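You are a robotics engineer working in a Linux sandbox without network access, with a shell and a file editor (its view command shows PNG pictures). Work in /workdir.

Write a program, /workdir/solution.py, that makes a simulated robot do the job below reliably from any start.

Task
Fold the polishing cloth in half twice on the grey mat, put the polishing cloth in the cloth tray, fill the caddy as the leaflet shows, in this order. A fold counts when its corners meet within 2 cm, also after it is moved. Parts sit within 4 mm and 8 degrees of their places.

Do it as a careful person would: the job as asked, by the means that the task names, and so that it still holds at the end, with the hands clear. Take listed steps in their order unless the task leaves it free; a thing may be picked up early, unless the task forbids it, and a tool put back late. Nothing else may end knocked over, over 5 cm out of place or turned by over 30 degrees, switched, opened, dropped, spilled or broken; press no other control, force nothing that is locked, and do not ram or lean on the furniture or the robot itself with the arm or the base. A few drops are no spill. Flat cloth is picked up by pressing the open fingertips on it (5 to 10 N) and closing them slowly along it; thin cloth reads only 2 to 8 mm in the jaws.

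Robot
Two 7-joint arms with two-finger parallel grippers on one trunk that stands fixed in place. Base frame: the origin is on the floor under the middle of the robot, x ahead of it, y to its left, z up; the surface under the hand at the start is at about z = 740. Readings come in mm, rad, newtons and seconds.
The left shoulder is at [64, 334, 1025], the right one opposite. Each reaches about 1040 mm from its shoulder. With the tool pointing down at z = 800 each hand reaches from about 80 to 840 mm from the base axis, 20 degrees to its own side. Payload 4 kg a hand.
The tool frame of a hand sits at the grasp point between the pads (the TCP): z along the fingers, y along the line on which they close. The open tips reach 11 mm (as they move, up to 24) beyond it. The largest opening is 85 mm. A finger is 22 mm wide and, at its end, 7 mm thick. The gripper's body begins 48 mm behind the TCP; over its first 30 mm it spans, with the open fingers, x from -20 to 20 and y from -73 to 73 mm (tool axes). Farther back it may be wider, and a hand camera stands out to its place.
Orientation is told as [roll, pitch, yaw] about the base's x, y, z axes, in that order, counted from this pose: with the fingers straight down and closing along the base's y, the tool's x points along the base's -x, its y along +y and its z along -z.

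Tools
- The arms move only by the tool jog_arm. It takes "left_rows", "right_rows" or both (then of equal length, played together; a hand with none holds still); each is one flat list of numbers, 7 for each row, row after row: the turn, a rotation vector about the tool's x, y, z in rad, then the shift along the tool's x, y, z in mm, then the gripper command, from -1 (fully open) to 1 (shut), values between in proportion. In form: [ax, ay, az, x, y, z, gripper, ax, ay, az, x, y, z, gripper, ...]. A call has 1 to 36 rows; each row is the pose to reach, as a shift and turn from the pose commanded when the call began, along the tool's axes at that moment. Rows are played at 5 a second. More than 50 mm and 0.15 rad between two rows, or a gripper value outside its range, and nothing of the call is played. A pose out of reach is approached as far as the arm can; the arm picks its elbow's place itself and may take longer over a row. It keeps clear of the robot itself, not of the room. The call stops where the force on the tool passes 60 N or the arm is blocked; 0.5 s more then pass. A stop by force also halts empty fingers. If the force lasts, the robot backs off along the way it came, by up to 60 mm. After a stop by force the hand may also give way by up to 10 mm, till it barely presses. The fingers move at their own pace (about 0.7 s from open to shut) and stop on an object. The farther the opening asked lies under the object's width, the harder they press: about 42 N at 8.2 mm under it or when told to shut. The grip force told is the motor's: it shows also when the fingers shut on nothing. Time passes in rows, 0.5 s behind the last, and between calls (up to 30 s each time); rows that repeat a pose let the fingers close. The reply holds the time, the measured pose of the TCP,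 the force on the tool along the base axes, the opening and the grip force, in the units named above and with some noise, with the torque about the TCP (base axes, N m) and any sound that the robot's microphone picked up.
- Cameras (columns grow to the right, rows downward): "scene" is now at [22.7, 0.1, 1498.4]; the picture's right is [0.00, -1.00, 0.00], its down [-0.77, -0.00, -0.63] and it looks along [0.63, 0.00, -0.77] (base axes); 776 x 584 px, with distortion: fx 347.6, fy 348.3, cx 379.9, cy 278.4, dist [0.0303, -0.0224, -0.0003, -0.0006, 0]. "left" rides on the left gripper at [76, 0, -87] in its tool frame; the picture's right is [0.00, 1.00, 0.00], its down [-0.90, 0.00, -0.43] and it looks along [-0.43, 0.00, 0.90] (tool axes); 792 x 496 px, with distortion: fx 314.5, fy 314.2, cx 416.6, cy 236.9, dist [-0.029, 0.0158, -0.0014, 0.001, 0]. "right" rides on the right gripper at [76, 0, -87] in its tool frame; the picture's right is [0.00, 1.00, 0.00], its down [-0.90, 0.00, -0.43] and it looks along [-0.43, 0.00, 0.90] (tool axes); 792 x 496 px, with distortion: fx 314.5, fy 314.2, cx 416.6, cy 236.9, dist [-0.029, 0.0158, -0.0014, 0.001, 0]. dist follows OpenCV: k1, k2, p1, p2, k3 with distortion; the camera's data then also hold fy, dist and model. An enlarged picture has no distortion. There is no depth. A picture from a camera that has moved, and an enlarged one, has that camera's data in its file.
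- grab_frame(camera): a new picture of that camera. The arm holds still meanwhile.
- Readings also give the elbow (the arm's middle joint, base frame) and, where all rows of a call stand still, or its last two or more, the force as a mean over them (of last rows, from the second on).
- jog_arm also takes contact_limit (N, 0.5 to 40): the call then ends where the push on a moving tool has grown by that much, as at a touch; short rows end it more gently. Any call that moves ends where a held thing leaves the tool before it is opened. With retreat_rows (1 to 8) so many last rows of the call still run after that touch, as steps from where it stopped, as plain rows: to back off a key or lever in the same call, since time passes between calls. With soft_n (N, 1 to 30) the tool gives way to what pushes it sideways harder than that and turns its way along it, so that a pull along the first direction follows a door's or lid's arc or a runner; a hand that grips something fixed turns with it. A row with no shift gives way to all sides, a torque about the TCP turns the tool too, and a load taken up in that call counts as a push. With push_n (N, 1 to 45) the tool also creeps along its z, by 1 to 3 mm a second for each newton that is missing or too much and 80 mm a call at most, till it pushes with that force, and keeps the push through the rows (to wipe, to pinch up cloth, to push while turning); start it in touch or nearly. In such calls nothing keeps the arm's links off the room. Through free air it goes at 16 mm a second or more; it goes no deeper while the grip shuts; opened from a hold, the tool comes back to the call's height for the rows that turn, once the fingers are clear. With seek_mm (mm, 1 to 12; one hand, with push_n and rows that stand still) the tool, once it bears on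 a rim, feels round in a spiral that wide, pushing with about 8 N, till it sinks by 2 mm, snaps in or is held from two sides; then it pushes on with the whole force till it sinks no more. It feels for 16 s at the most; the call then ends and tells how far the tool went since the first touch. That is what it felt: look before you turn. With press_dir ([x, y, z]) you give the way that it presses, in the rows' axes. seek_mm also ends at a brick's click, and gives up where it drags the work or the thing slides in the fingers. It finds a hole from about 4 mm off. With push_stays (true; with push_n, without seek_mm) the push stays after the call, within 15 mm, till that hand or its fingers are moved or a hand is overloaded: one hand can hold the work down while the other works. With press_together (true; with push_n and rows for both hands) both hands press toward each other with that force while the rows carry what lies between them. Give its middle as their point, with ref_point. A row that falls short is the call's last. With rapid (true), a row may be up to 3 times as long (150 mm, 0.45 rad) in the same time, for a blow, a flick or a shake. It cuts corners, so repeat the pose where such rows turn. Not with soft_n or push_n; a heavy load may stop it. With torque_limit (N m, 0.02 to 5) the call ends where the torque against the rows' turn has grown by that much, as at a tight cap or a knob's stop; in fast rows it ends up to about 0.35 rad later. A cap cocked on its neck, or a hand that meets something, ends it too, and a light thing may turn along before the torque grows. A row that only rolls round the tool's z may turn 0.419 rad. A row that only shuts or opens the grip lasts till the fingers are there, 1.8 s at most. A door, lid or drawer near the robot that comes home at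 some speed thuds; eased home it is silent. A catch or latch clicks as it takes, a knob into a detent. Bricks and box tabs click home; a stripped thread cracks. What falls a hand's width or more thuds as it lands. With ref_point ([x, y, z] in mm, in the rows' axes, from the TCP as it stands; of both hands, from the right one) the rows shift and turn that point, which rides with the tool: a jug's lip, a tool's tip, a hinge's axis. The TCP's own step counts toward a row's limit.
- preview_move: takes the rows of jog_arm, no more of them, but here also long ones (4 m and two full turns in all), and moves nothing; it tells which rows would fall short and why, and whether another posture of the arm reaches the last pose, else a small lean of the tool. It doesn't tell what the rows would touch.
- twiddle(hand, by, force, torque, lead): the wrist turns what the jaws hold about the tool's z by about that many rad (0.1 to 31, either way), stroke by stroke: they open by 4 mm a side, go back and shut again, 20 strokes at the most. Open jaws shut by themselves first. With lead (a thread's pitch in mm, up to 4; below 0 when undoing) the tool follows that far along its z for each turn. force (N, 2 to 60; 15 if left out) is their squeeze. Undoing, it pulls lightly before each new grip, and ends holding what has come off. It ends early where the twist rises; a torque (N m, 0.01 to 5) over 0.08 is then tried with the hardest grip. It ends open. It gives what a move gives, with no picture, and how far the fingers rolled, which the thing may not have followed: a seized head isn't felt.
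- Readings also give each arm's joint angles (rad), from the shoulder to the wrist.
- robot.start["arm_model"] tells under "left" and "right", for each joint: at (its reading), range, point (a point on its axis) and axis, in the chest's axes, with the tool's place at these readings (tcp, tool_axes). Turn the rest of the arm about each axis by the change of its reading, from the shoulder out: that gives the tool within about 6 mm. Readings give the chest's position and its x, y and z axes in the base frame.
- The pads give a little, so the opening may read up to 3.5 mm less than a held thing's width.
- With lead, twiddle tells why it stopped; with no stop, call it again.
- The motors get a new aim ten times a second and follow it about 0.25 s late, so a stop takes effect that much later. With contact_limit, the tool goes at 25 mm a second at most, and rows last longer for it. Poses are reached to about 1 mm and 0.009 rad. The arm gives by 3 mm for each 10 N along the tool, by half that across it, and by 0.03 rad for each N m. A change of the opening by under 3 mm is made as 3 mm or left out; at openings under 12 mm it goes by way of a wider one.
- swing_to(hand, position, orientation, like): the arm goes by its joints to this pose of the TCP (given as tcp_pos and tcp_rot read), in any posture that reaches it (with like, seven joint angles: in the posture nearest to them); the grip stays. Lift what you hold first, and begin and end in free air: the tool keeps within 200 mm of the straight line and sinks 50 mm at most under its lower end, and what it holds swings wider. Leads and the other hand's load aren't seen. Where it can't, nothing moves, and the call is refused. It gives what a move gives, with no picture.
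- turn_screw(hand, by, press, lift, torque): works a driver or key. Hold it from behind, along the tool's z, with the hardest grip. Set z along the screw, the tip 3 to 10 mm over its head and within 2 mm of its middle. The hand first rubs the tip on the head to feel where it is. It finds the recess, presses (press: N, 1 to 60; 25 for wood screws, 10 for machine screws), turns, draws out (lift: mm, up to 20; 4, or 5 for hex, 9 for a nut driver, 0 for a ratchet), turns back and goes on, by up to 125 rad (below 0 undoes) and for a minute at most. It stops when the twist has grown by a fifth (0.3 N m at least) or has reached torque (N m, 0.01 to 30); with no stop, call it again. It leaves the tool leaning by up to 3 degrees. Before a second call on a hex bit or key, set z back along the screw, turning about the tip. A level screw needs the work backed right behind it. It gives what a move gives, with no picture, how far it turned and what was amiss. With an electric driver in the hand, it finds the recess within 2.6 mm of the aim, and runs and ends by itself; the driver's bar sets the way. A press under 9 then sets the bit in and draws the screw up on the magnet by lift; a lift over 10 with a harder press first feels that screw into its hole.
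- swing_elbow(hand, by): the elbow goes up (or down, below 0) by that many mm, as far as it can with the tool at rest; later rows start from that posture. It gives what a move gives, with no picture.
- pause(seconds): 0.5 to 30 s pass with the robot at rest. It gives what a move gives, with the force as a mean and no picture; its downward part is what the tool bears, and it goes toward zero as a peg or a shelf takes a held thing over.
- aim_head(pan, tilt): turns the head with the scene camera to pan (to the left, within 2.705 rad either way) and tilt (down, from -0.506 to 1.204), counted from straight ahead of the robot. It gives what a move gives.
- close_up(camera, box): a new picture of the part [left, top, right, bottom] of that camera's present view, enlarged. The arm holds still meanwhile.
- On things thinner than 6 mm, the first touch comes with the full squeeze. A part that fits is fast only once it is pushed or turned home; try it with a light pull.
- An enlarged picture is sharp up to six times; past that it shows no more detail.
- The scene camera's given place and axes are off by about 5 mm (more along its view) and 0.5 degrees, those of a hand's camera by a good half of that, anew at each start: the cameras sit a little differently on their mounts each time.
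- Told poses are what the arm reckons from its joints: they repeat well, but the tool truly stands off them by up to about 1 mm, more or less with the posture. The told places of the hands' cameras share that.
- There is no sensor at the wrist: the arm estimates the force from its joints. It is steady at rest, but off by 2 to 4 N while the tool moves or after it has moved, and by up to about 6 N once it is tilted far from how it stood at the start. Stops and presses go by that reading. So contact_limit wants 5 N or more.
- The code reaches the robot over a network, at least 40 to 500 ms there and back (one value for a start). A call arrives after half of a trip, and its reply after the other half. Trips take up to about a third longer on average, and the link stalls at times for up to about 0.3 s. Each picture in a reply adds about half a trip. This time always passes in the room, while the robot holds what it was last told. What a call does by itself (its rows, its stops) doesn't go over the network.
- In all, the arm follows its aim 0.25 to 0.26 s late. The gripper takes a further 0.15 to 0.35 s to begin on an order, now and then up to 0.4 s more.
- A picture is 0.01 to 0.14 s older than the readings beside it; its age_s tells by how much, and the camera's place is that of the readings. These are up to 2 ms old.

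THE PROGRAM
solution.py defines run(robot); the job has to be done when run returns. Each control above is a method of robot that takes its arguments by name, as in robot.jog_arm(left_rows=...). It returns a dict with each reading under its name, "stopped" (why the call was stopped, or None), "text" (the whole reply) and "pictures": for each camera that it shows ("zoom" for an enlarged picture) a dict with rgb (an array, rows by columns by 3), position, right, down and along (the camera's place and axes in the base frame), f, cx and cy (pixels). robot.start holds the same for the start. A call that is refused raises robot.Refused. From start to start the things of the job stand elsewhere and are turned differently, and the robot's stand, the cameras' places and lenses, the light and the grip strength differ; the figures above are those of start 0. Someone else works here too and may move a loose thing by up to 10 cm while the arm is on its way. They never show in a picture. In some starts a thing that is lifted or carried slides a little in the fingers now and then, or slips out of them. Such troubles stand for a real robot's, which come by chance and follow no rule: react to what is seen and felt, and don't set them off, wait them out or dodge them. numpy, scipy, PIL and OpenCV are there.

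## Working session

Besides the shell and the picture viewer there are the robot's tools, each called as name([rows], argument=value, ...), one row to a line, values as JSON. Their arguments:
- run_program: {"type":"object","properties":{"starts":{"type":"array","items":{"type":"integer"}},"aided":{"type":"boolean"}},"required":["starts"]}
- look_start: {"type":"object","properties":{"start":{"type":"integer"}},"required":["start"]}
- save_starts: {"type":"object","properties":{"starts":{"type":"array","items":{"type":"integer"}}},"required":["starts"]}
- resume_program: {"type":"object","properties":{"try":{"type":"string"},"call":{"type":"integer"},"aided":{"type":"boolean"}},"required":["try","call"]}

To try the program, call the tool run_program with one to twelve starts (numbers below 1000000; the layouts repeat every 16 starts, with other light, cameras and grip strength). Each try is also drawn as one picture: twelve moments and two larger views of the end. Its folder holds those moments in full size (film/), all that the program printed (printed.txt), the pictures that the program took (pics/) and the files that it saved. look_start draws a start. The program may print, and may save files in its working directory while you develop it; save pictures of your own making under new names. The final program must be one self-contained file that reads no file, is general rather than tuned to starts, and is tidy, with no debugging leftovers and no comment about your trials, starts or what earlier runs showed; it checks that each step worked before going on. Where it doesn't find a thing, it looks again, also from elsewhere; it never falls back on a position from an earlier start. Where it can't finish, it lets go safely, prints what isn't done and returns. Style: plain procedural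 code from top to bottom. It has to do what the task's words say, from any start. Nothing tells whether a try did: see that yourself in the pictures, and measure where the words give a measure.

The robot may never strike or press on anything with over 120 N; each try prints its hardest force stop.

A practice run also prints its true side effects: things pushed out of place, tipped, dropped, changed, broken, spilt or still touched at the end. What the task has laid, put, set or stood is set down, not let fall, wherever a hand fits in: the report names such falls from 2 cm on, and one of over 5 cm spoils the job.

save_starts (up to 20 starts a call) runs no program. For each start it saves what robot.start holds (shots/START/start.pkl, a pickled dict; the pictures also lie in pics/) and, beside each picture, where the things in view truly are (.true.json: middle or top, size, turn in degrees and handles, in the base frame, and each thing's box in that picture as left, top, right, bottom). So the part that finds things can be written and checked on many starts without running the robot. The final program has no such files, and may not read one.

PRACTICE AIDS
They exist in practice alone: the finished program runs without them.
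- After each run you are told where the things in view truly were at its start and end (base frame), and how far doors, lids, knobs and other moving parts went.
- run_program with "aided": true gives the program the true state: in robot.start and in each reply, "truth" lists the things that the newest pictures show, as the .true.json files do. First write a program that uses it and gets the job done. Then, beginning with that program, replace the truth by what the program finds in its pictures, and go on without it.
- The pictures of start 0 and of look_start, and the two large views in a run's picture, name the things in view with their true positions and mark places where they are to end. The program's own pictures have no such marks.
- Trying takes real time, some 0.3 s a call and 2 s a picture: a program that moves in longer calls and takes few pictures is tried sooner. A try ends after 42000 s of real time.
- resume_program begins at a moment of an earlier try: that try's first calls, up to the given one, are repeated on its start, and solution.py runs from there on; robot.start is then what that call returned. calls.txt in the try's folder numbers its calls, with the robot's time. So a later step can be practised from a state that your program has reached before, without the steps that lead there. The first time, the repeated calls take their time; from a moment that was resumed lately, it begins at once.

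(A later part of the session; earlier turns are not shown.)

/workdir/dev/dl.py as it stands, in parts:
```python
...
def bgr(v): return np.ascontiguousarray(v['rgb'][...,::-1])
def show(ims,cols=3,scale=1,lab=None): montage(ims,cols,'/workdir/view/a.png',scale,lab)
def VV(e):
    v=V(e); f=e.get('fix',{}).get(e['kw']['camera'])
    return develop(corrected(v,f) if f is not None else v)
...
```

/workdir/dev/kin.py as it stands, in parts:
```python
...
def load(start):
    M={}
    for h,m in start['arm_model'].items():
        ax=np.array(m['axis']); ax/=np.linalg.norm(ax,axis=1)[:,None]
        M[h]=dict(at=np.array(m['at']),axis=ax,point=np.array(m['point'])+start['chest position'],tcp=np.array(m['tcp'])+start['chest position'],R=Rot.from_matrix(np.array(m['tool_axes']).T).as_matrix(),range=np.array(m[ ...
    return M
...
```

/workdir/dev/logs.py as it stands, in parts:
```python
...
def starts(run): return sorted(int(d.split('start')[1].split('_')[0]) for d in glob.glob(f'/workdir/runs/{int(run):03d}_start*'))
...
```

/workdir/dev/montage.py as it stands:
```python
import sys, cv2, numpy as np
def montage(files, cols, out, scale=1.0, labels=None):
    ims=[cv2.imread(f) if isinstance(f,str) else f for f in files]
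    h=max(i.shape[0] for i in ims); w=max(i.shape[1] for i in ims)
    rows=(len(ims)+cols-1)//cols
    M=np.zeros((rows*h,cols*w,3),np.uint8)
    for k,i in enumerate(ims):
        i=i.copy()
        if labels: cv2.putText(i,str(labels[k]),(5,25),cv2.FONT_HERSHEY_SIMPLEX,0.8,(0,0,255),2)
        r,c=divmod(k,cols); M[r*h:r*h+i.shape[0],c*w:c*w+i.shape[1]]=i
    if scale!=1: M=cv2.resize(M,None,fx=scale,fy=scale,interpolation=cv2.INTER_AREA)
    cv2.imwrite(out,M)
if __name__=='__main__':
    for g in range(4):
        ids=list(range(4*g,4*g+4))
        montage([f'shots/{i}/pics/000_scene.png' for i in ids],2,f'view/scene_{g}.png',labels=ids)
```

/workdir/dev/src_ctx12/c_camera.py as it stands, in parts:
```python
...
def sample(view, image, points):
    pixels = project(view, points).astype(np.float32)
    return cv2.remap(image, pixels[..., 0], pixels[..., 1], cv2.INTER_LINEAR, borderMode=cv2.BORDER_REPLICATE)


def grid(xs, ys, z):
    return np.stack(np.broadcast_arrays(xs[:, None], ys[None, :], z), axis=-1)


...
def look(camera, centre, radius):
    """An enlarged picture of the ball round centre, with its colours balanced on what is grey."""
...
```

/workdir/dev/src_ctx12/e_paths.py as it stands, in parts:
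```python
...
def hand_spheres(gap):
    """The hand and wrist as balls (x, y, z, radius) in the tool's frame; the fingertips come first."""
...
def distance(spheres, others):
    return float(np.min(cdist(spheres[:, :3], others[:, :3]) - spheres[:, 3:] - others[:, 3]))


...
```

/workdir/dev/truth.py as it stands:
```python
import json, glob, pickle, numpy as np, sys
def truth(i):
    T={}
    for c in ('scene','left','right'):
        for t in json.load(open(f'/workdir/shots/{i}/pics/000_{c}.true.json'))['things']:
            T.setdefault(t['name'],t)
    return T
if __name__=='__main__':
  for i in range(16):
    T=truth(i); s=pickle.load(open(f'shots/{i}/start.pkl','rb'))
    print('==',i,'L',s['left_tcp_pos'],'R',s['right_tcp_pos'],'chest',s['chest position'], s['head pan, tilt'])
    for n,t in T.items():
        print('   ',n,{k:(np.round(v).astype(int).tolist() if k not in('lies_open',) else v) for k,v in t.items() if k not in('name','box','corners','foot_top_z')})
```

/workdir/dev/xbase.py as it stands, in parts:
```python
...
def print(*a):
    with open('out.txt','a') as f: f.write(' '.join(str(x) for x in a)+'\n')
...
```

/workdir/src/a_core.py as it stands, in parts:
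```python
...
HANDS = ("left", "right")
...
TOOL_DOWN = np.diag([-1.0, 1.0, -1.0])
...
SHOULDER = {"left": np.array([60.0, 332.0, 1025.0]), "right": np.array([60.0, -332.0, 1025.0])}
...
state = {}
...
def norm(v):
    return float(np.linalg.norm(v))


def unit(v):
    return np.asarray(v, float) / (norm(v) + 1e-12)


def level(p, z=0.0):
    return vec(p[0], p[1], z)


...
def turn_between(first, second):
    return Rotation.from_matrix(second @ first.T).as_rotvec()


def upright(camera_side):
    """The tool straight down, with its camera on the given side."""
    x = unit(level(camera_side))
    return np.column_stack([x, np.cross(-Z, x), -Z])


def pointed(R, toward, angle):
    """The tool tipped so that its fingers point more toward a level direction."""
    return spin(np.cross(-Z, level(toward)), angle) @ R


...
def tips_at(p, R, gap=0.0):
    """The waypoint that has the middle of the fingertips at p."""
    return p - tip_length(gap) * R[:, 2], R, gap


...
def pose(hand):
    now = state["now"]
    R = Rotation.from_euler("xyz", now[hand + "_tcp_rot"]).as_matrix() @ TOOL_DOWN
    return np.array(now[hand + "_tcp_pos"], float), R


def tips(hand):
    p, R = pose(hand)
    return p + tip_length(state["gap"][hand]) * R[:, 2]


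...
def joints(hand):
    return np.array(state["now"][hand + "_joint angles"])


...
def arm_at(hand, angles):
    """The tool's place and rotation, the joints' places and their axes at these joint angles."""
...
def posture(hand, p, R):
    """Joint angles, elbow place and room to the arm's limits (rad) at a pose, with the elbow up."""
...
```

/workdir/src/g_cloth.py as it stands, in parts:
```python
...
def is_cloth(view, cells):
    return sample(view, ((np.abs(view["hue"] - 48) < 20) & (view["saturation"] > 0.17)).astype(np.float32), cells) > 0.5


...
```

View /workdir/view/a.png

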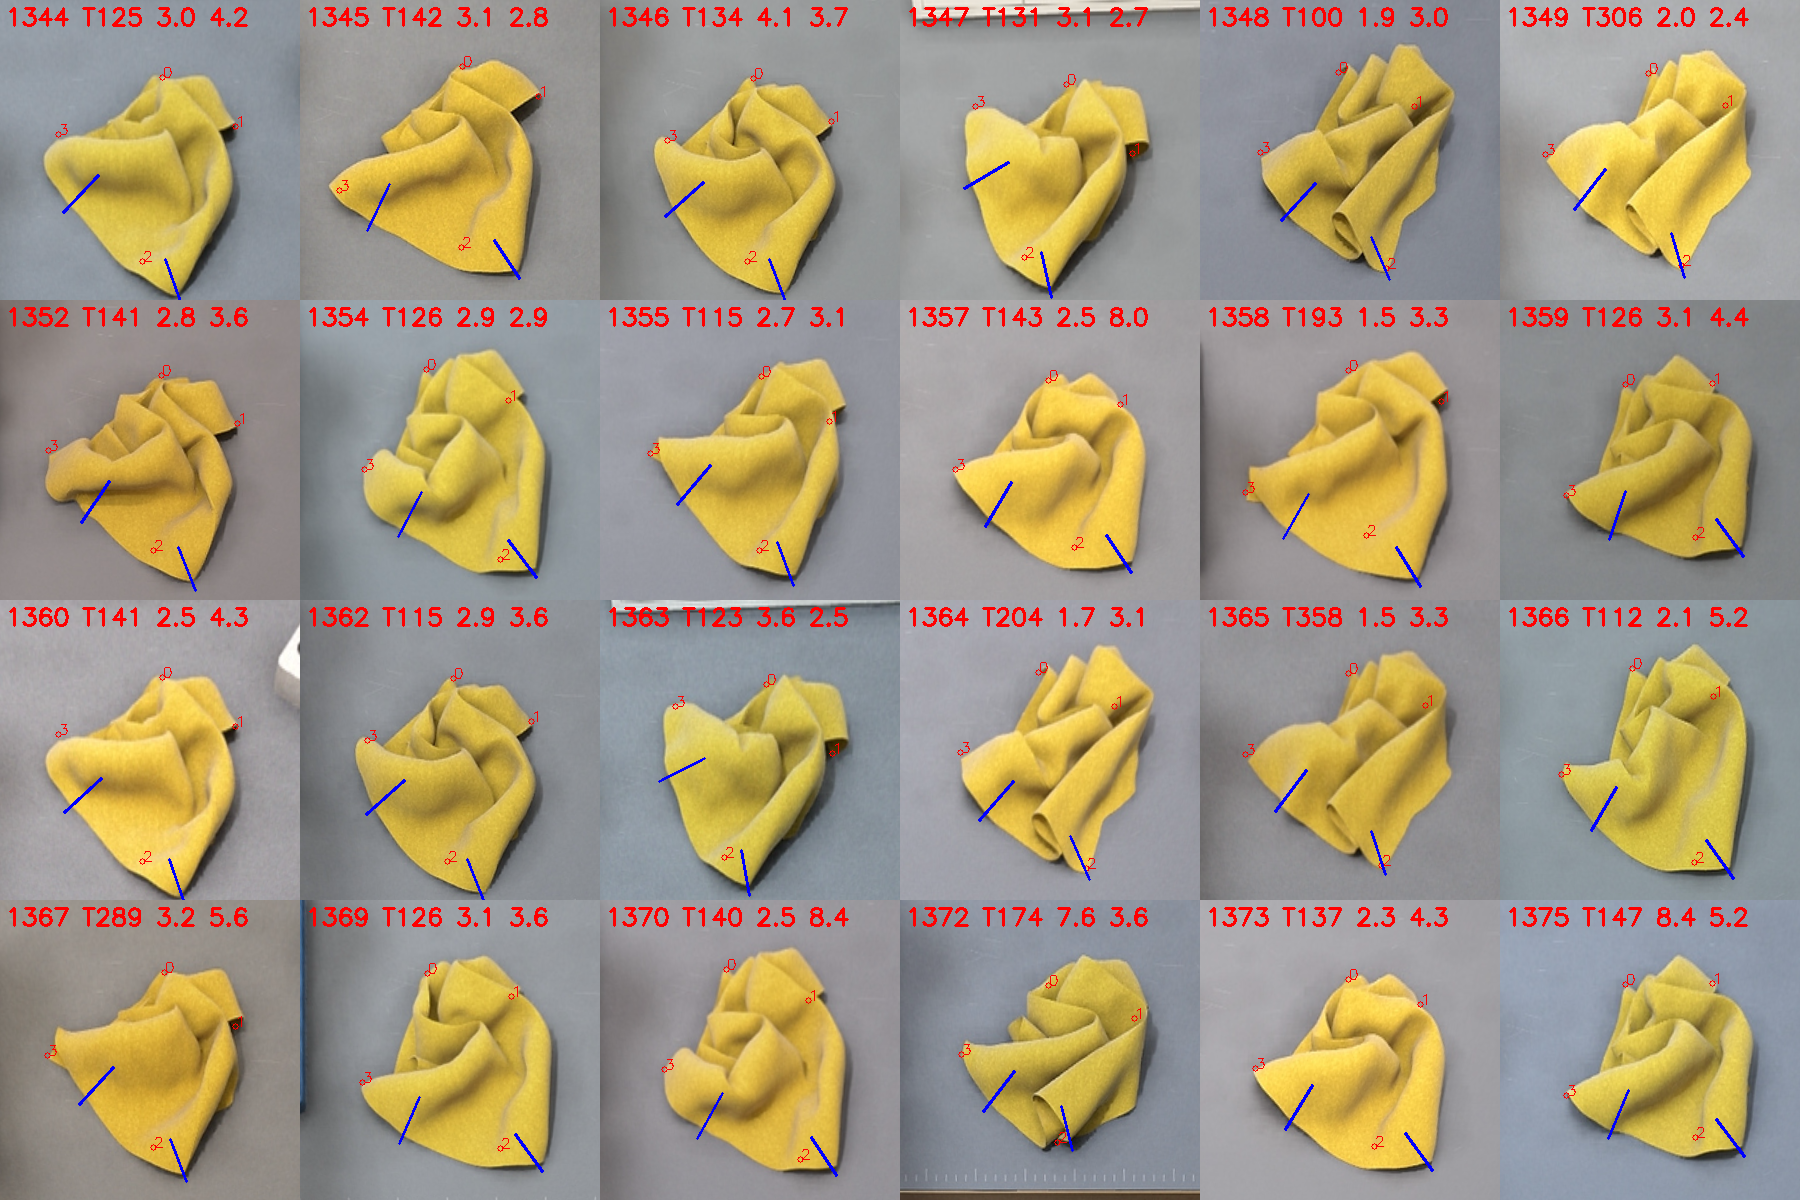

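```bash
cd /workdir
cat > /tmp/a.py <<'E'
exec(open('/workdir/dev/dl.py').read())
import pickle
for run in ('028','039'):
  for st in starts(run):
    L=load(run,st); I=[i for i,e in enumerate(L) if e['name']=='jog_arm' and e['who'].startswith('fold_again')]
    if not I: continue
    i=I[0]; S=pickle.loads(L[i]['state']); r=L[i]['r']; r2=[e['r'] for e in L[i:i+6] if e['name']=='jog_arm' and e['who'].startswith('fold_again')][-1]
    R=Rotation.from_euler('xyz',r['right_tcp_rot']).as_matrix()@TOOL_DOWN; p=np.array(r['right_tcp_pos']); a,el,_=posture('right',p,R)
    print(st,np.round(p),'j6 %.2f ideal %.2f'%(r['right_joint angles'][5],a[5]),'elbow room %.0f -> %.0f ideal %.0f'%(r['right_elbow'][1]-S['wall'],r2['right_elbow'][1]-S['wall'],el[1]-S['wall']),np.round(R[:,2],2), 'with back tilt j6 %.2f'%posture('right',p,pointed(R,-X,0.25))[0][5])
E
python3 /tmp/a.py
```

```text
1344 [ 515. -146.  783.] j6 0.21 ideal 0.36 elbow room 133 -> 253 ideal 210 [ 0.18  0.35 -0.92] with back tilt j6 0.70
1345 [ 440. -140.  781.] j6 0.08 ideal 0.31 elbow room 130 -> 259 ideal 216 [ 0.15  0.35 -0.93] with back tilt j6 0.60
1346 [ 426. -138.  783.] j6 0.06 ideal 0.29 elbow room 142 -> 292 ideal 219 [ 0.16  0.34 -0.93] with back tilt j6 0.57
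1347 [ 487. -152.  782.] j6 0.12 ideal 0.30 elbow room 127 -> 235 ideal 209 [ 0.2   0.33 -0.92] with back tilt j6 0.62
1348 [ 544. -244.  782.] j6 0.07 ideal 0.33 elbow room 148 -> 274 ideal 250 [ 0.32  0.31 -0.89] with back tilt j6 0.59
1349 [ 458. -185.  781.] j6 0.02 ideal 0.29 elbow room 100 -> 66 ideal 193 [ 0.22  0.32 -0.92] with back tilt j6 0.55
1352 [ 412. -201.  783.] j6 0.04 ideal 0.34 elbow room 124 -> 276 ideal 228 [ 0.15  0.34 -0.93] with back tilt j6 0.58
1354 [ 446. -138.  783.] j6 0.11 ideal 0.30 elbow room 149 -> 285 ideal 220 [ 0.16  0.34 -0.93] with back tilt j6 0.61
1355 [ 504. -188.  780.] j6 0.12 ideal 0.35 elbow room 132 -> 266 ideal 231 [ 0.22  0.35 -0.91] with back tilt j6 0.64
1357 [ 450. -239.  781.] j6 -0.01 ideal 0.35 elbow room 132 -> 276 ideal 246 [ 0.24  0.34 -0.91] with back tilt j6 0.54
1358 [ 432. -193.  782.] j6 0.06 ideal 0.33 elbow room 133 -> 265 ideal 231 [ 0.17  0.34 -0.93] with back tilt j6 0.59
1359 [ 448. -149.  782.] j6 0.11 ideal 0.32 elbow room 126 -> 263 ideal 210 [ 0.15  0.35 -0.93] with back tilt j6 0.62
1360 [ 501. -156.  782.] j6 0.22 ideal 0.38 elbow room 122 -> 95 ideal 201 [ 0.16  0.35 -0.92] with back tilt j6 0.71
1362 [ 441. -152.  783.] j6 0.12 ideal 0.33 elbow room 128 -> 119 ideal 209 [ 0.15  0.35 -0.93] with back tilt j6 0.62
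1363 [ 514. -141.  783.] j6 0.30 ideal 0.35 elbow room 184 -> 172 ideal 208 [ 0.18  0.34 -0.92] with back tilt j6 0.70
1364 [ 534. -231.  781.] j6 0.10 ideal 0.36 elbow room 149 -> 128 ideal 254 [ 0.29  0.34 -0.9 ] with back tilt j6 0.62
1365 [ 514. -124.  782.] j6 0.27 ideal 0.39 elbow room 162 -> 137 ideal 224 [ 0.16  0.36 -0.92] with back tilt j6 0.74
1366 [ 405. -172.  782.] j6 -0.11 ideal 0.29 elbow room 103 -> 67 ideal 208 [ 0.21  0.32 -0.93] with back tilt j6 0.47
1367 [ 442. -161.  784.] j6 0.16 ideal 0.33 elbow room 145 -> 157 ideal 204 [ 0.16  0.35 -0.92] with back tilt j6 0.61
1369 [ 410. -164.  781.] j6 -0.05 ideal 0.30 elbow room 108 -> 80 ideal 209 [ 0.18  0.33 -0.92] with back tilt j6 0.51
1370 [ 465. -147.  782.] j6 0.19 ideal 0.34 elbow room 147 -> 133 ideal 211 [ 0.15  0.35 -0.93] with back tilt j6 0.66
1372 [ 512. -150.  782.] j6 0.21 ideal 0.37 elbow room 121 -> 90 ideal 205 [ 0.18  0.35 -0.92] with back tilt j6 0.71
1373 [ 453. -239.  782.] j6 0.12 ideal 0.41 elbow room 118 -> 102 ideal 237 [ 0.19  0.37 -0.91] with back tilt j6 0.64
1375 [ 456. -151.  782.] j6 0.15 ideal 0.34 elbow room 126 -> 101 ideal 210 [ 0.14  0.35 -0.93] with back tilt j6 0.65
```

```bash
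cd /workdir && cat > /tmp/a.py <<'E'
exec(open('/workdir/dev/dl.py').read())
import pickle
def body(p,R,gap):
    o=hand_spheres(gap); o[:,:3]=p+o[:,:3]@R.T; return o[6:]
def follow(angles,poses):
    out=[]
    for p,R in poses:
        for _ in range(3):
            at, turned, points, axes = arm_at("right", angles)
            slopes = np.hstack([np.cross(axes, at - points) / 1000, axes]).T
            angles = angles + np.linalg.lstsq(slopes, np.append((p - at) / 1000, turn_between(turned, R)), rcond=0.01)[0]
        out.append(points[3,1])
    return out,angles
for run,st in (('028',1349),('028',1348),('039',1366),('039',1369),('039',1372),('039',1375)):
    L=load(run,st); i=[i for i,e in enumerate(L) if e['name']=='jog_arm' and e['who'].startswith('fold_again')][0]
    j=[k for k in range(i) if L[k]['name']=='jog_arm' and L[k]['who'].startswith('sweep')][-1]
    state.update(pickle.loads(L[i]['state'])); state['now']=L[i]['r']; ends={h:tips(h)-3*Z for h in HANDS}; E={h:pose(h)[1] for h in HANDS}
    state['gap']=dict.fromkeys(HANDS,0); state['now']=[e['r'] for e in L[:j+1] if 'left_tcp_pos' in e['r']][-1]; firsts={h:pose(h)[1] for h in HANDS}; starts_={h:tips(h) for h in HANDS}
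    short=(norm(level(ends['left']-SHOULDER['left']))-690)/290; t=f'{st} short {short:.2f}'
    for fr,sl,sr in ((.15,.54,.36),(0,.62,.36),(-.05,.66,.3),(0,.7,.25)):
        lasts={"left": pointed(pointed(upright(X), X, np.clip(short / 2, -0.1, 0.2)), -Y, max(short + 0.1, sl)), "right": pointed(pointed(upright(X), X, fr + np.clip(short / 2, 0, 0.15)), Y, sr)}
        P={h:[tips_at(level(starts_[h]+s*(ends[h]-starts_[h]),740+np.interp(s,[0,.1,.3,.5,.7,.88,1],[8,38,74,90,76,45,17])),Rotation.from_rotvec(turn_between(firsts[h],lasts[h])*s).as_matrix()@firsts[h])[:2] for s in np.linspace(0,1,21)] for h in HANDS}
        d=[distance(body(*a,0),body(*b,0)) for a,b in zip(P['left'],P['right'])]; dz=distance(body(*P['left'][-1],26),body(*P['right'][-1],26))
        p,R=P['right'][-1]; el,ang=follow(joints('right'),P['right']+[(p-k*Y,R) for k in (15,30,46)])
        t+=f' | d {d[0]:.0f} {min(d):.0f} {dz:.0f} el {el[20]-state["wall"]:.0f} {el[-1]-state["wall"]:.0f} j6 {ang[5]:.2f}'
    print(t)
E
python3 /tmp/a.py
```

```text
1349 short 0.05 | d 18 15 9 el 95 57 j6 0.15 | d 18 12 7 el 136 105 j6 0.47 | d 18 9 4 el 169 140 j6 0.56 | d 18 11 5 el 182 151 j6 0.46
1348 short 0.40 | d 27 18 12 el 138 100 j6 0.16 | d 27 18 12 el 166 135 j6 0.45 | d 27 15 9 el 199 169 j6 0.53 | d 27 16 10 el 214 181 j6 0.43
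1366 short -0.13 | d 24 20 14 el 94 56 j6 0.05 | d 24 18 12 el 155 124 j6 0.42 | d 24 15 9 el 192 162 j6 0.51 | d 24 16 10 el 203 170 j6 0.41
1369 short -0.10 | d 22 13 7 el 103 61 j6 0.05 | d 22 9 3 el 140 107 j6 0.37 | d 22 5 -1 el 177 146 j6 0.47 | d 22 7 1 el 191 157 j6 0.38
1372 short 0.07 | d 24 24 19 el 123 83 j6 0.21 | d 24 22 18 el 140 107 j6 0.50 | d 24 19 14 el 169 138 j6 0.60 | d 24 21 15 el 185 153 j6 0.52
1375 short -0.06 | d 19 18 12 el 127 86 j6 0.15 | d 19 16 11 el 157 125 j6 0.46 | d 19 13 7 el 189 158 j6 0.56 | d 19 14 8 el 204 172 j6 0.48
```

```bash
cd /workdir && cat > /tmp/a.py <<'E'
exec(open('/workdir/dev/dl.py').read())
import pickle
ims=[];lab=[]
for st in starts('039'):
    txt=open(f'/workdir/runs/039_start{st}/out.txt').read(); L=load('039',st); ev=[];n=0
    for l in txt.split('\n'):
        if l.startswith('#'): n=int(l.split()[0][1:])
        elif l.startswith('W 2'): w=l.split()[2]
        elif l.startswith('K raised'): ev.append([n,w,None])
        elif l.startswith('flap'): ev[-1][2]=l.split()[1]
    for n,w,fl in ev:
        e=L[n-2]; state.update(pickle.loads(e['state'])); state['now']=L[n-3]['r']; v=VV(e); p=tips('right'); R=pose('right')[1]
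        along=unit(level(R[:,1]))*np.sign(R[1,1]); back=np.cross(along,Z)
        cells=level(p,742)+grid(np.arange(-70,40),np.arange(-10,60),0)@np.array([back,along,Z])
        c=is_cloth(v,cells); im=sample(v,bgr(v),cells).copy()
        box=(slice(35,65),slice(24,40)); f=c[box].mean(); cv2.rectangle(im,(24,35),(40,65),(0,0,255),1)
        ims.append(cv2.resize(im[::-1,::-1],None,fx=2.6,fy=2.6)); lab.append(f'{st} {fl} {f:.2f}')
show(ims,10,1,lab)
E
python3 /tmp/a.py
```

```text
(no output)
```

View /workdir/view/a.png

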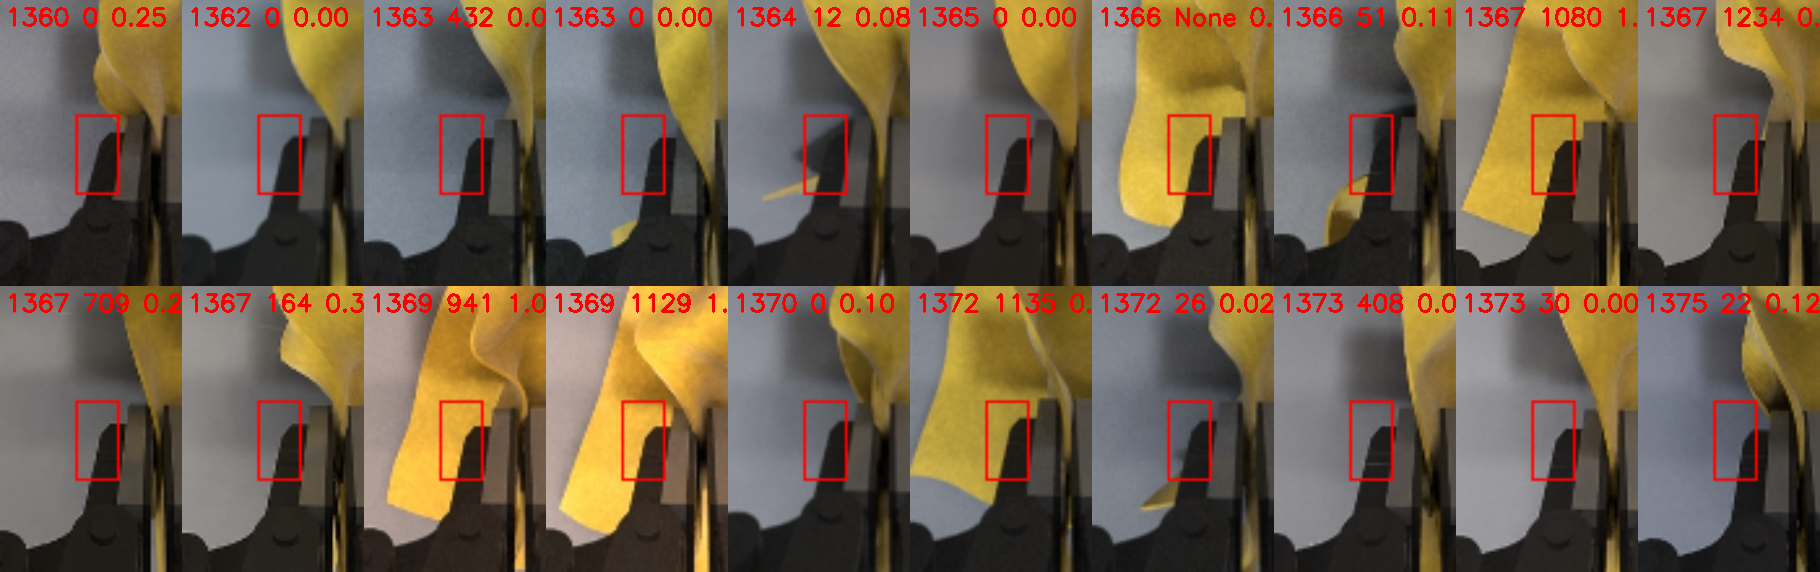

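```bash
cd /workdir; wc -l src/*; cat src/g_cloth.py | sed -n 1,420p
```

```text
  253 src/a_core.py
  112 src/c_camera.py
  186 src/d_things.py
  122 src/e_paths.py
  323 src/f_parts.py
  664 src/g_cloth.py
  141 src/x_run.py
   65 src/z_dev.py
 1866 total


# ---------------------------------------------------------------- room for the cloth

def spot(ahead, left, up=0.0):
    """A place counted from where the middle of the cloth's near edge is to lie."""
    return state["origin"] + vec(ahead, left, up)


def intrusion(spheres, depth, half_width):
    """How far these balls reach into a patch of the folding area."""
    ahead, left, _ = (spheres[:, :3] - state["origin"]).T
    return np.max(np.minimum(depth - ahead, left + half_width) + spheres[:, 3])


def in_the_way(name, foot, axis, half_width):
    """Whether a part lies in the folding area, or stands where the hand over it would knock it."""
    return intrusion(part_spheres(name, foot, axis), 370, 255 if axis[2] > 0.9 else half_width) > 0


def off_rim(p):
    """How far a place is outside the tray's rim; below zero inside it."""
    return np.abs(level(p - state["tray"]) @ spin(Z, state["tray turn"])).max() - TRAY[0] / 2


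def ground(p):
    """The point of the mat, or of the tray's bottom, under a place."""
    return level(p, TABLE + 4 * (off_rim(p) < 0))


def find_tray_again():
    tray = find_tray(look("scene", state["tray"], 330))
    need(tray is not None, "the tray is not to be seen")
    state["tray"], state["tray turn"] = tray


def move_away(name, room, half_width):
    """Set a part down outside the folding area, with that much room round it."""
    standing = state["parts"][name][1][2] > 0.9 or name != "lens brush"
    goals = [place for p in free_spots(name, lambda p: p[1] < spot(0, -200)[1])
             for place in ([(p, Z)] if standing else [lying(name, *p[:2], turn) for turn in (np.pi, -np.pi / 2)])]
    others = obstacles(name)
    goals = [(foot, axis) for foot, axis in goals if on_mat(foot, 15) and on_mat(foot + 125 * axis, 15)
             and not in_the_way(name, foot, axis, half_width) and distance(part_spheres(name, foot, axis), others) > room]
    _, goal = best_goal(name, goals[:12])
    need(goal, f"there is no place to put the {name}")
    shift_part(name, *goal)


def make_room(half_width):
    """Choose the folding area, to the right of the tray, and move out of it whatever is in the way."""
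    for _ in range(8):
        survey()
        find_tray_again()
        edge = state["tray"][1] - TRAY[0] / 2 * (1 + abs(np.sin(state["tray turn"])))
        state["origin"] = vec(np.clip(395, state["front"] + 55, state["front"] + 120), min(edge - 207, state["wall"] + 530), TABLE)
        name = next((name for name, place in state["parts"].items() if in_the_way(name, *place, half_width)), None)
        middle, angle = state["caddy"]
        caddy = caddy_spheres(middle, angle)
        blocks = intrusion(caddy, 150, 160) > 0
        shifts = sorted((vec(x, -y, 0) for x in range(0, 200, 10) for y in range(0, 160, 10)), key=norm)
        shifts = [shift for patch in [(200, 197)] + [(162, 172)] * bool(blocks) for shift in shifts if intrusion(caddy + [*shift, 0], *patch) < 0]
        if intrusion(caddy, 190, 185) > 0 and shift_caddy(shifts):
            continue
        if name:
            move_away(name, 15, half_width)
        elif blocks and state["parts"]:
            name = min(state["parts"], key=lambda name: distance(part_spheres(name, *state["parts"][name]), caddy))
            move_away(name, 60, half_width)
        else:
            return


def return_caddy():
    """Carry the caddy back if it had to make way for the cloth."""
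    for _ in range(3):
        if norm(state["caddy shift"]) > 20:
            survey()
            shift_caddy([-share * state["caddy shift"] for share in (1, 0.8, 0.6)])


# ---------------------------------------------------------------- seeing the cloth

def cloth_outline(centre, radius):
    """The outline of the cloth as the head sees it against the mat, with a point for each mm or so."""
    view = look("scene", centre, radius)
    cells = grid(state["front"] + np.arange(-2, 520), state["wall"] + np.arange(40, MAT[1] + 40), TABLE + 2)
    yellow = np.pad(evidence(view, "yellow")[1:-1, 1:-1], 1, constant_values=-1)
    if "lens brush" in state["parts"]:
        foot, axis = state["parts"]["lens brush"]
        handle = project(view, foot + rings([(-4, 12), (90, 12)]) @ axes_along(axis).T)
        cv2.fillConvexPoly(yellow, cv2.convexHull(handle.astype(np.int32)), -1)
    mask = cv2.morphologyEx((sample(view, yellow, cells) > 0).astype(np.uint8), cv2.MORPH_CLOSE, np.ones((3, 3)))
    contours = [c for c in cv2.findContours(mask, cv2.RETR_EXTERNAL, cv2.CHAIN_APPROX_NONE)[0] if cv2.contourArea(c) > 3000]
    need(contours, "the cloth is not to be seen")
    columns, rows = max(contours, key=cv2.contourArea)[:, 0].T
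    note('truth', true_corners() - state['origin'] if TRUTH else 0) #dbg
    return level(cells[0, 0], TABLE) + np.column_stack([rows, columns, 0 * rows])


def tip_toward(outline, way):
    """The cloth's farthest point that way, and the way into the cloth from there."""
    points = np.roll(outline, -np.argmax(outline @ way), axis=0)
    inward = unit(unit(points[35:70].mean(axis=0) - points[0]) + unit(points[-70:-35].mean(axis=0) - points[0]) - 0.3 * unit(way))
    return points[0], inward


def corner_toward(outline, way):
    """The cloth's corner that way, and how far in mm it is from a flat, square one."""
    points = np.roll(outline, -np.argmax(outline @ way), axis=0)[:, :2].astype(np.float32)
    lines = [cv2.fitLine(side, cv2.DIST_HUBER, 0, 0.01, 0.01)[:, 0] for side in (points[18:85], points[-85:-18])]
    normals = np.array([(line[1], -line[0]) for line in lines])
    meeting = np.linalg.lstsq(normals, [normal @ line[2:] for normal, line in zip(normals, lines)], rcond=None)[0]
    gaps = np.linalg.norm(points - meeting, axis=1)
    return level(points[gaps.argmin()], TABLE), gaps.min() + 25 * abs(normals[0] @ normals[1])


def near_edge(outline):
    """The cloth's near corners by hand, the ways along that edge (leftward) and off it, and the worst flaw in mm."""
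    found = {hand: corner_toward(outline, SIDE[hand] * Y - X) for hand in HANDS}
    corners = {hand: found[hand][0] for hand in HANDS}
    along = unit(corners["left"] - corners["right"])
    flaws = [flaw for _, flaw in found.values()] + [abs(norm(corners["left"] - corners["right"]) - CLOTH) / 2]
    note('edge', *[c - state['origin'] for c in corners.values()], np.array(flaws)) #dbg
    return corners, along, np.cross(along, Z), max(flaws)


def edge_scores(shade, on_cloth, faint):
    """For each cell, how well a layer's edge runs from there to the last column, with no other edge in the rows beyond it."""
    along, across = np.meshgrid(np.arange(-6, 7), np.arange(-6, 7))
    steps = []
    for slope in (0, -0.4, 0.4, -0.8, 0.8):
        u, w = np.array([across - slope * along, along + slope * across]) / np.hypot(1, slope)
        kernel = u * (np.exp(-u ** 2) - 0.085 * np.exp(-u ** 2 / 6)) * np.exp(-w ** 2 / 12)
        step = cv2.filter2D(shade, -1, 2 * kernel / np.abs(kernel).sum())
        steps.append(np.maximum(step, -0.4 * step) * (1 - 0.3 * abs(slope)))
    edge = np.clip((np.max(steps, axis=0) - faint) / (2 * faint), 0, 1) * on_cloth
    beyond = np.maximum.accumulate((edge * (np.argmax(steps, axis=0) < 3))[::-1])[::-1]
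    scores = edge - 0.3 - 0.8 * np.pad(beyond[6:], ((0, 6), (0, 0)))
    for column in range(scores.shape[1] - 2, -1, -1):
        scores[:, column] += np.maximum(scores[:, column + 1], ndimage.maximum_filter1d(scores[:, column + 1], 3) - 0.22)
    return scores


def corner_cells(corner, side, height):
    """Points half a mm apart round a near corner; rows and columns both run into the cloth."""
    inside = np.arange(-40, 68, 0.5)
    return corner + grid(inside, -side * inside, height)


def is_cloth(view, cells):
    return sample(view, ((np.abs(view["hue"] - 48) < 20) & (view["saturation"] > 0.17)).astype(np.float32), cells) > 0.5


def top_corner(views, corner, side, layers):
    """Where the two edges of the top layer meet, as a steep and a flat view agree on it.

    A curled corner looks blunt; its tip lies midway between the two shoulders.
    """
    cells, rises = corner_cells(corner, side, 3 * layers - 1), np.arange(-4, 6 * layers - 3)
    scores = np.zeros(cells.shape[:2]) - np.abs(rises - 2)[:, None, None]
    for view, faint, weight in zip(views, (0.015, 0.025), (0.6, 1)):
        cloth, pixels = is_cloth(view, cells), project(view, cells)
        need(cloth.mean() > 0.1, "the cloth's corner is not to be seen")
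        shade = sample(view, np.log(cv2.GaussianBlur(view["rgb"][..., :2].mean(axis=2, dtype=np.float32), (0, 0), 0.7) + 6), cells)
        shade = np.where(cloth, shade, np.minimum(shade, np.median(shade[cloth]) - 0.5))
        shown = ndimage.maximum_filter(cloth, 3) & np.all((pixels > 2) & (pixels + 3 < view["rgb"].shape[1::-1]), axis=-1)
        wedge = np.where(shown, edge_scores(shade, shown, faint) + edge_scores(shade.T, shown.T, faint).T, -500)
        sight = cells[108, 108] - view["place"]
        parallax = 2 * sight[:2] * (1, -side) / sight[2]
        scores += [weight * ndimage.shift(ndimage.maximum_filter(wedge, 3), rise * parallax, order=0, cval=-500) for rise in rises]
    rise, row, column = np.unravel_index(np.argmax(scores), scores.shape)
    rows, columns = np.indices(cells.shape[:2])
    nearby = np.where(np.hypot(rows - row, columns - column) < 50, scores.max(axis=0) + 0.3 * (rows + columns), -np.inf)
    shoulders = [np.argmax(nearby + bias * (rows - columns)) for bias in (0.7, -0.7)]
    return cells.reshape(-1, 3)[shoulders].mean(axis=0) + rises[rise] * Z


def lowest_corner(view, corner, side, top):
    """The corner that shows from under the top one near where it is expected; if none does, it lies hidden."""
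    cells, inward = corner_cells(corner, side, 1.5), vec(1, -side, 0)
    cloth = ndimage.binary_opening(is_cloth(view, cells), np.ones((3, 3)))
    labels = ndimage.label(cloth)[0]
    cloth = labels == np.argmax(np.bincount(labels[cloth], minlength=1))
    points = cells[cloth & (cv2.GaussianBlur(cloth.astype(np.float32), (0, 0), 5) < 0.4)]
    covered = unproject(view, project(view, top), corner[2] + 1.5)
    points = points[(np.linalg.norm(points - corner, axis=1) < 22) & (np.linalg.norm(points - covered, axis=1) > 5)]
    if len(points):
        return ground(points[np.argmin(points @ inward)] - 1.5 * inward)
    return corner + inward * np.maximum(inward * (top - corner), 0)


def has_flap(corner):
    """Whether an edge runs across the folded cloth whose near right corner lies there."""
    view, cells = look("scene", corner + vec(80, 80, 0), 130), corner + grid(np.arange(-15, 180), np.arange(-15, 180), 6)
    inner = ndimage.binary_erosion(ndimage.binary_fill_holes(is_cloth(view, cells)), iterations=38)
    steps = ndimage.gaussian_gradient_magnitude(sample(view, np.log(view["value"]), cells), 1)
    note('flap', int(np.sum(steps[inner] > 0.03))) #dbg
    return np.sum(steps[inner] > 0.03) > 300


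# ---------------------------------------------------------------- handling the cloth

def slant(hand, inward, forward=0.0):
    """The tool closing along x, with its camera outward and its fingers pointing inward and forward."""
    return pointed(pointed(upright(SIDE[hand] * Y), -SIDE[hand] * Y, inward), X, forward)


def closing_along(hand, way):
    """The tool straight down and closing that way, with its camera outward or away from the robot."""
    side = np.cross(Z, way)
    return upright(side * np.sign(side @ (X + 1.5 * SIDE[hand] * Y)))


def within_reach(hand, place):
    return norm(level(place - SHOULDER[hand])) < 735


def step_aside(*hands):
    """Take the hands up and out to their own sides."""
    ways = {}
    for hand in hands:
        p = state["aim"][hand][0]
        ways[hand] = [(level(p, max(p[2], 860)),), (spot(20, SIDE[hand] * 300, 190), upright(X), 30)]
    need(move(ways, step=48), "a hand was stopped on its way")


def kept_clear(p, R):
    """The waypoint that has the shut fingertips at p, with the tool set more upright if it would touch something."""
    def room(waypoint):
        own = hand_spheres(0)
        own[:, :3] = waypoint[0] + own[:, :3] @ waypoint[1].T
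        return min(distance(own[8:], obstacles()), 12)

    lean = np.cross(R[:, 2], -Z)
    return max((tips_at(p, spin(lean, share * np.arcsin(norm(lean))) @ R) for share in (0, 0.25, 0.5, 0.75, 1)), key=room)


def sweep(grips, layers, tilt):
    """Pin the cloth with one finger and sweep its edge against that finger with the other, which is tilted down a little."""
    press = 2 + 0.8 * (layers > 1)
    above, down, shut = {}, {}, {}
    for hand, (edge, inward, bite) in grips.items():
        R, gap = closing_along(hand, inward), bite + 10 + 2 * layers
        stretch = level(edge + bite * inward - SHOULDER[hand])
        lean = np.clip((norm(stretch) - 705) / 250, 0.15 * (OTHER[hand] in state["pinching"] and R[0, 0] > 0.95), 0.2)
        R = pointed(pointed(R, inward, tilt), R[:, 0], lean * np.sign(stretch @ R[:, 0]))

        def at(opening, height=0):
            up = height - press + 10 * lean + (opening / 2 + 7) * tilt
            return tips_at(ground(edge) + (bite - opening / 2) * inward + up * Z, R, opening)
        above[hand], down[hand] = [at(gap, 100)] * bool(norm(tips(hand) - edge) > 60) + [at(gap, 26)], at(gap)
        shut[hand] = [at(opening) for opening in np.linspace(gap, 0, 7)[1:]]
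    need(move(above, step=48), "a hand was stopped on its way to the cloth")
    move(down, step=6, hold=1, contact_limit=22)
    need(all(tips(hand)[2] < ground(tips(hand))[2] + 14 for hand in grips), "a finger met something on its way to the cloth")
    note('F', *[state['now'][hand + '_wrist_force'][2] for hand in grips]) #dbg
    move(shut, hold=2)
    note('W', layers, *[width(hand) for hand in grips]) #dbg
    state["pinching"].update({hand: bite for hand, (_, _, bite) in grips.items()})


def pinch(grips, layers=1, wad=OPEN):
    """Take hold of the cloth; a grip is a point of its edge, the way into it and how far in to pin it.

    A hand that gets too little tries again with more tilt; one that gets a wad, which lets layers slip, bites less.
    """
    tilt = 0.012 if layers == 1 else 0.07
    need(layers > 1 or all(clear_of_rim(edge, inward) for edge, inward, _ in grips.values()), "the cloth lies against the tray")
    for more, least, most in ((0, 1.35, wad), (0.02, 1.35, wad), (0.035, 0.9, OPEN)):
        sweep(grips, layers, tilt + more)
        grips = {hand: (edge, inward, bite + (3 if width(hand) < least else -3))
                 for hand, (edge, inward, bite) in grips.items() if not least <= width(hand) <= most}
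        if not grips:
            return
        move({hand: [(state["aim"][hand][0] + 3 * Z, None, 24), (state["aim"][hand][0] + 20 * Z,)] for hand in grips}, step=10)
    raise Failed("the fingers can't get hold of the cloth")


def release(*hands):
    """Open the fingers a little and draw them up without dragging the cloth."""
    move({hand: (state["aim"][hand][0] + 3 * Z, None, 24) for hand in hands}, hold=1)
    ways = {}
    for hand in hands:
        p, R = state["aim"][hand]
        ways[hand] = [(p + 25 * Z - 8 * level(R[:, 2]), None, 36), (p + 70 * Z - 20 * level(R[:, 2]),)]
        state["pinching"].pop(hand, None)
    move(ways, step=20)


def carry(ways, **options):
    """Move the fingertips that pinch the cloth through these places and rotations."""
    arrived = move({hand: [kept_clear(p, R) for p, R in way] for hand, way in ways.items()}, **options)
    need(all(width(hand) > 0.7 for hand in ways), "the cloth slipped")
    need(arrived or "contact_limit" in options, "a hand was stopped as it carried the cloth")


def carry_abreast(span, way, aside=0.0, **options):
    """Carry the cloth with the hands side by side; the way is a list of (ahead, up, slant)."""
    carry({hand: [(spot(ahead, aside + SIDE[hand] * span / 2, up), slant(hand, inward, inward / 5 + max(spot(ahead, 0)[0] - 680, 0) / 400))
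                  for ahead, up, inward in way] for hand in HANDS}, **options)


def lay_out(span, aside=0.0, drag=0.0):
    """Lay the hanging cloth down away from the robot, so that its lowest part is nearest, and look at it."""
    if span > 330:
        carry_abreast(span, [(-20, 235, 0.5), (40, 175, 0.3), (155, 85, 0.15)], step=30)
        carry_abreast(span - 15, [(190, 62, 0.12)])
    else:
        carry_abreast(span, [(-20 - drag, 298, 0.6), (85 - drag, 205, 0.6), (225 - drag, 80, 0.3), (262, 52, 0.3)], aside, step=30)
    return cloth_outline(spot(110, 0), 230)


def straighten(span, outline, tolerance):
    """Lay the cloth, held by two corners, down anew till its near edge lies straight and centred. Returns its outline or None."""
    aside = 0.0
    for tries in range(3):
        corners, along, _, flaw = near_edge(outline)
        off_centre = (corners["left"] + corners["right"])[1] / 2 - spot(0, 0)[1]
        if flaw < tolerance + 2 * tries and -15 < off_centre < 8 and along[1] > 0.99:
            return outline
        if tries < 2:
            aside = np.clip(aside - off_centre * (flaw < 16), -40, 40)
            carry_abreast(span, [(105, 260, 0.6), (55, 335, 0.6), (-20, 335, 0.6)], aside, hold=4)
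            outline = lay_out(span, aside, 55)
    return None


def take_near_side():
    """Pinch the cloth as it lies: its nearest tip with the right hand, its edge near the leftmost tip with the left."""
    step_aside(*HANDS)
    outline = cloth_outline(spot(150, 40), 400)
    near, inward = tip_toward(outline, -X - 0.5 * Y)
    left = tip_toward(outline, Y)[0]
    along = unit(left - near)
    back = np.cross(along, Z)
    side = outline[np.abs((left - outline) @ along - 55) < 2]
    pinch({"right": (near, inward, 33)})
    carry({"right": [(tips("right") + 8 * Z, pointed(state["aim"]["right"][1], Y - 0.5 * X, 0.3))]})
    pinch({"left": (side[np.argmin(side @ back)], back, 38)})


def hang_taut():
    """Lift the cloth by both grips and draw them apart till it is taut. Returns their distance."""
    span = min(norm(tips("left") - tips("right")), 380)
    carry_abreast(span, [(110, 150, 0.3), (90, 340, 0.6), (-20, 365, 0.6)], hold=1)
    carry_abreast(min(span + 120, 410), [(-20, 365, 0.6)], step=2.2, contact_limit=5)
    note('taut', span, norm(tips("left") - tips("right")), state['now']['left_wrist_force'], state['now']['right_wrist_force']) #dbg
    span = norm(tips("left") - tips("right")) - 5
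    carry_abreast(span, [(-20, 365, 0.6)], hold=4)
    return span


def trail(hand):
    """Let the cloth hang from one hand and lay it down so that its lowest part lies near the other. Returns its outline."""
    step_aside(OTHER[hand])
    carry({hand: [(spot(ahead, SIDE[hand] * out, up), slant(hand, inward, inward / 5))
                  for ahead, out, up, inward in ((150, 110, 220, 0.45), (20, 40, 365, 0.6), (0, 20, 365, 0.6), (0, 20, 365, 0.6),
                                                 (90, 70, 240, 0.6), (230, 170, 55, 0.6))]}, step=30)
    return cloth_outline(spot(110, 0), 230)


def can_take(hand, tip, inward):
    """Whether this hand gets at a tip of the cloth while the other holds its far side."""
    ahead, left, _ = tip - state["origin"]
    return -SIDE[hand] * left < min(120, 150 - 1.2 * ahead) and within_reach(hand, tip + 32 * inward)


def clear_of_rim(edge, inward):
    """Whether the fingers can pinch the cloth's edge here without the tray's rim between or under them."""
    outer, inner = off_rim(edge - 16 * inward), off_rim(edge + 36 * inward)
    return outer * inner > 0 and min(abs(outer + 2), abs(inner + 2)) > 10


def fingers_fit(tip, inward):
    """Whether the open fingers can come down on either side of this tip of the cloth."""
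    outer, inner = tip - 16 * inward, tip + 36 * inward
    fingers = np.array([[*p + up * Z, radius] for p in (outer, inner) for up, radius in ((12, 14), (60, 25), (110, 55))])
    return distance(fingers, obstacles()) > 0 and min(outer[0], inner[0]) > state["front"] + 4 and clear_of_rim(tip, inward)


def best_tip(outline, angles, cost):
    """Of the cloth's tips in these directions, the cheapest that is like a corner. Returns it, the way in and its flaw."""
    options = [(*tip_toward(outline, heading(angle)), corner_toward(outline, heading(angle))[1]) for angle in angles]
    return min(options, key=lambda option: min(option[2], 60) + cost(*option[:2]) + 100 * (not fingers_fit(*option[:2])))


def lowest_tip(hand, outline):
    """The corner that hung lowest and now lies nearest, for this hand to take."""
    return best_tip(outline, np.pi + np.linspace(-0.8, 0.8, 5), lambda tip, inward: tip[0] / 4 + 25 * (not can_take(hand, tip, inward)))


def take_any_tip():
    """Pinch a tip of the cloth wherever it has come to lie, then its lowest one with the other hand. Returns the first hand."""
    def cost(tip, inward):
        missed = sum(norm(tip - earlier) < 25 for earlier in state["tips tried"])
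        return norm(tip - spot(100, 0)) / 10 + 60 * missed + 200 * (not any(within_reach(hand, tip + 32 * inward) for hand in HANDS))

    for hand in HANDS:
        park(hand)
    tip, inward, _ = best_tip(cloth_outline(spot(150, 60), 420), np.arange(16) * np.pi / 8, cost)
    hand = "left" if tip[1] > 0 else "right"
    state["tips tried"].append(tip)
    step_aside(*HANDS)
    pinch({hand: (tip, inward, 32)})
    carry({hand: [(tips(hand) + 110 * Z, state["aim"][hand][1])]})
    pinch({OTHER[hand]: (*lowest_tip(OTHER[hand], trail(hand))[:2], 32)})
    return hand


def spread():
    """Lay the cloth out flat, whatever state it is in, and keep hold of its far corners. Returns its outline.

    Whichever way a cloth hangs, its lowest point is a corner. So each hand in turn takes the lowest point,
    till they hold the two ends of one edge.
    """
    if "tips tried" in state:
        hand = take_any_tip()
    else:
        hand, state["tips tried"] = "right", []
```

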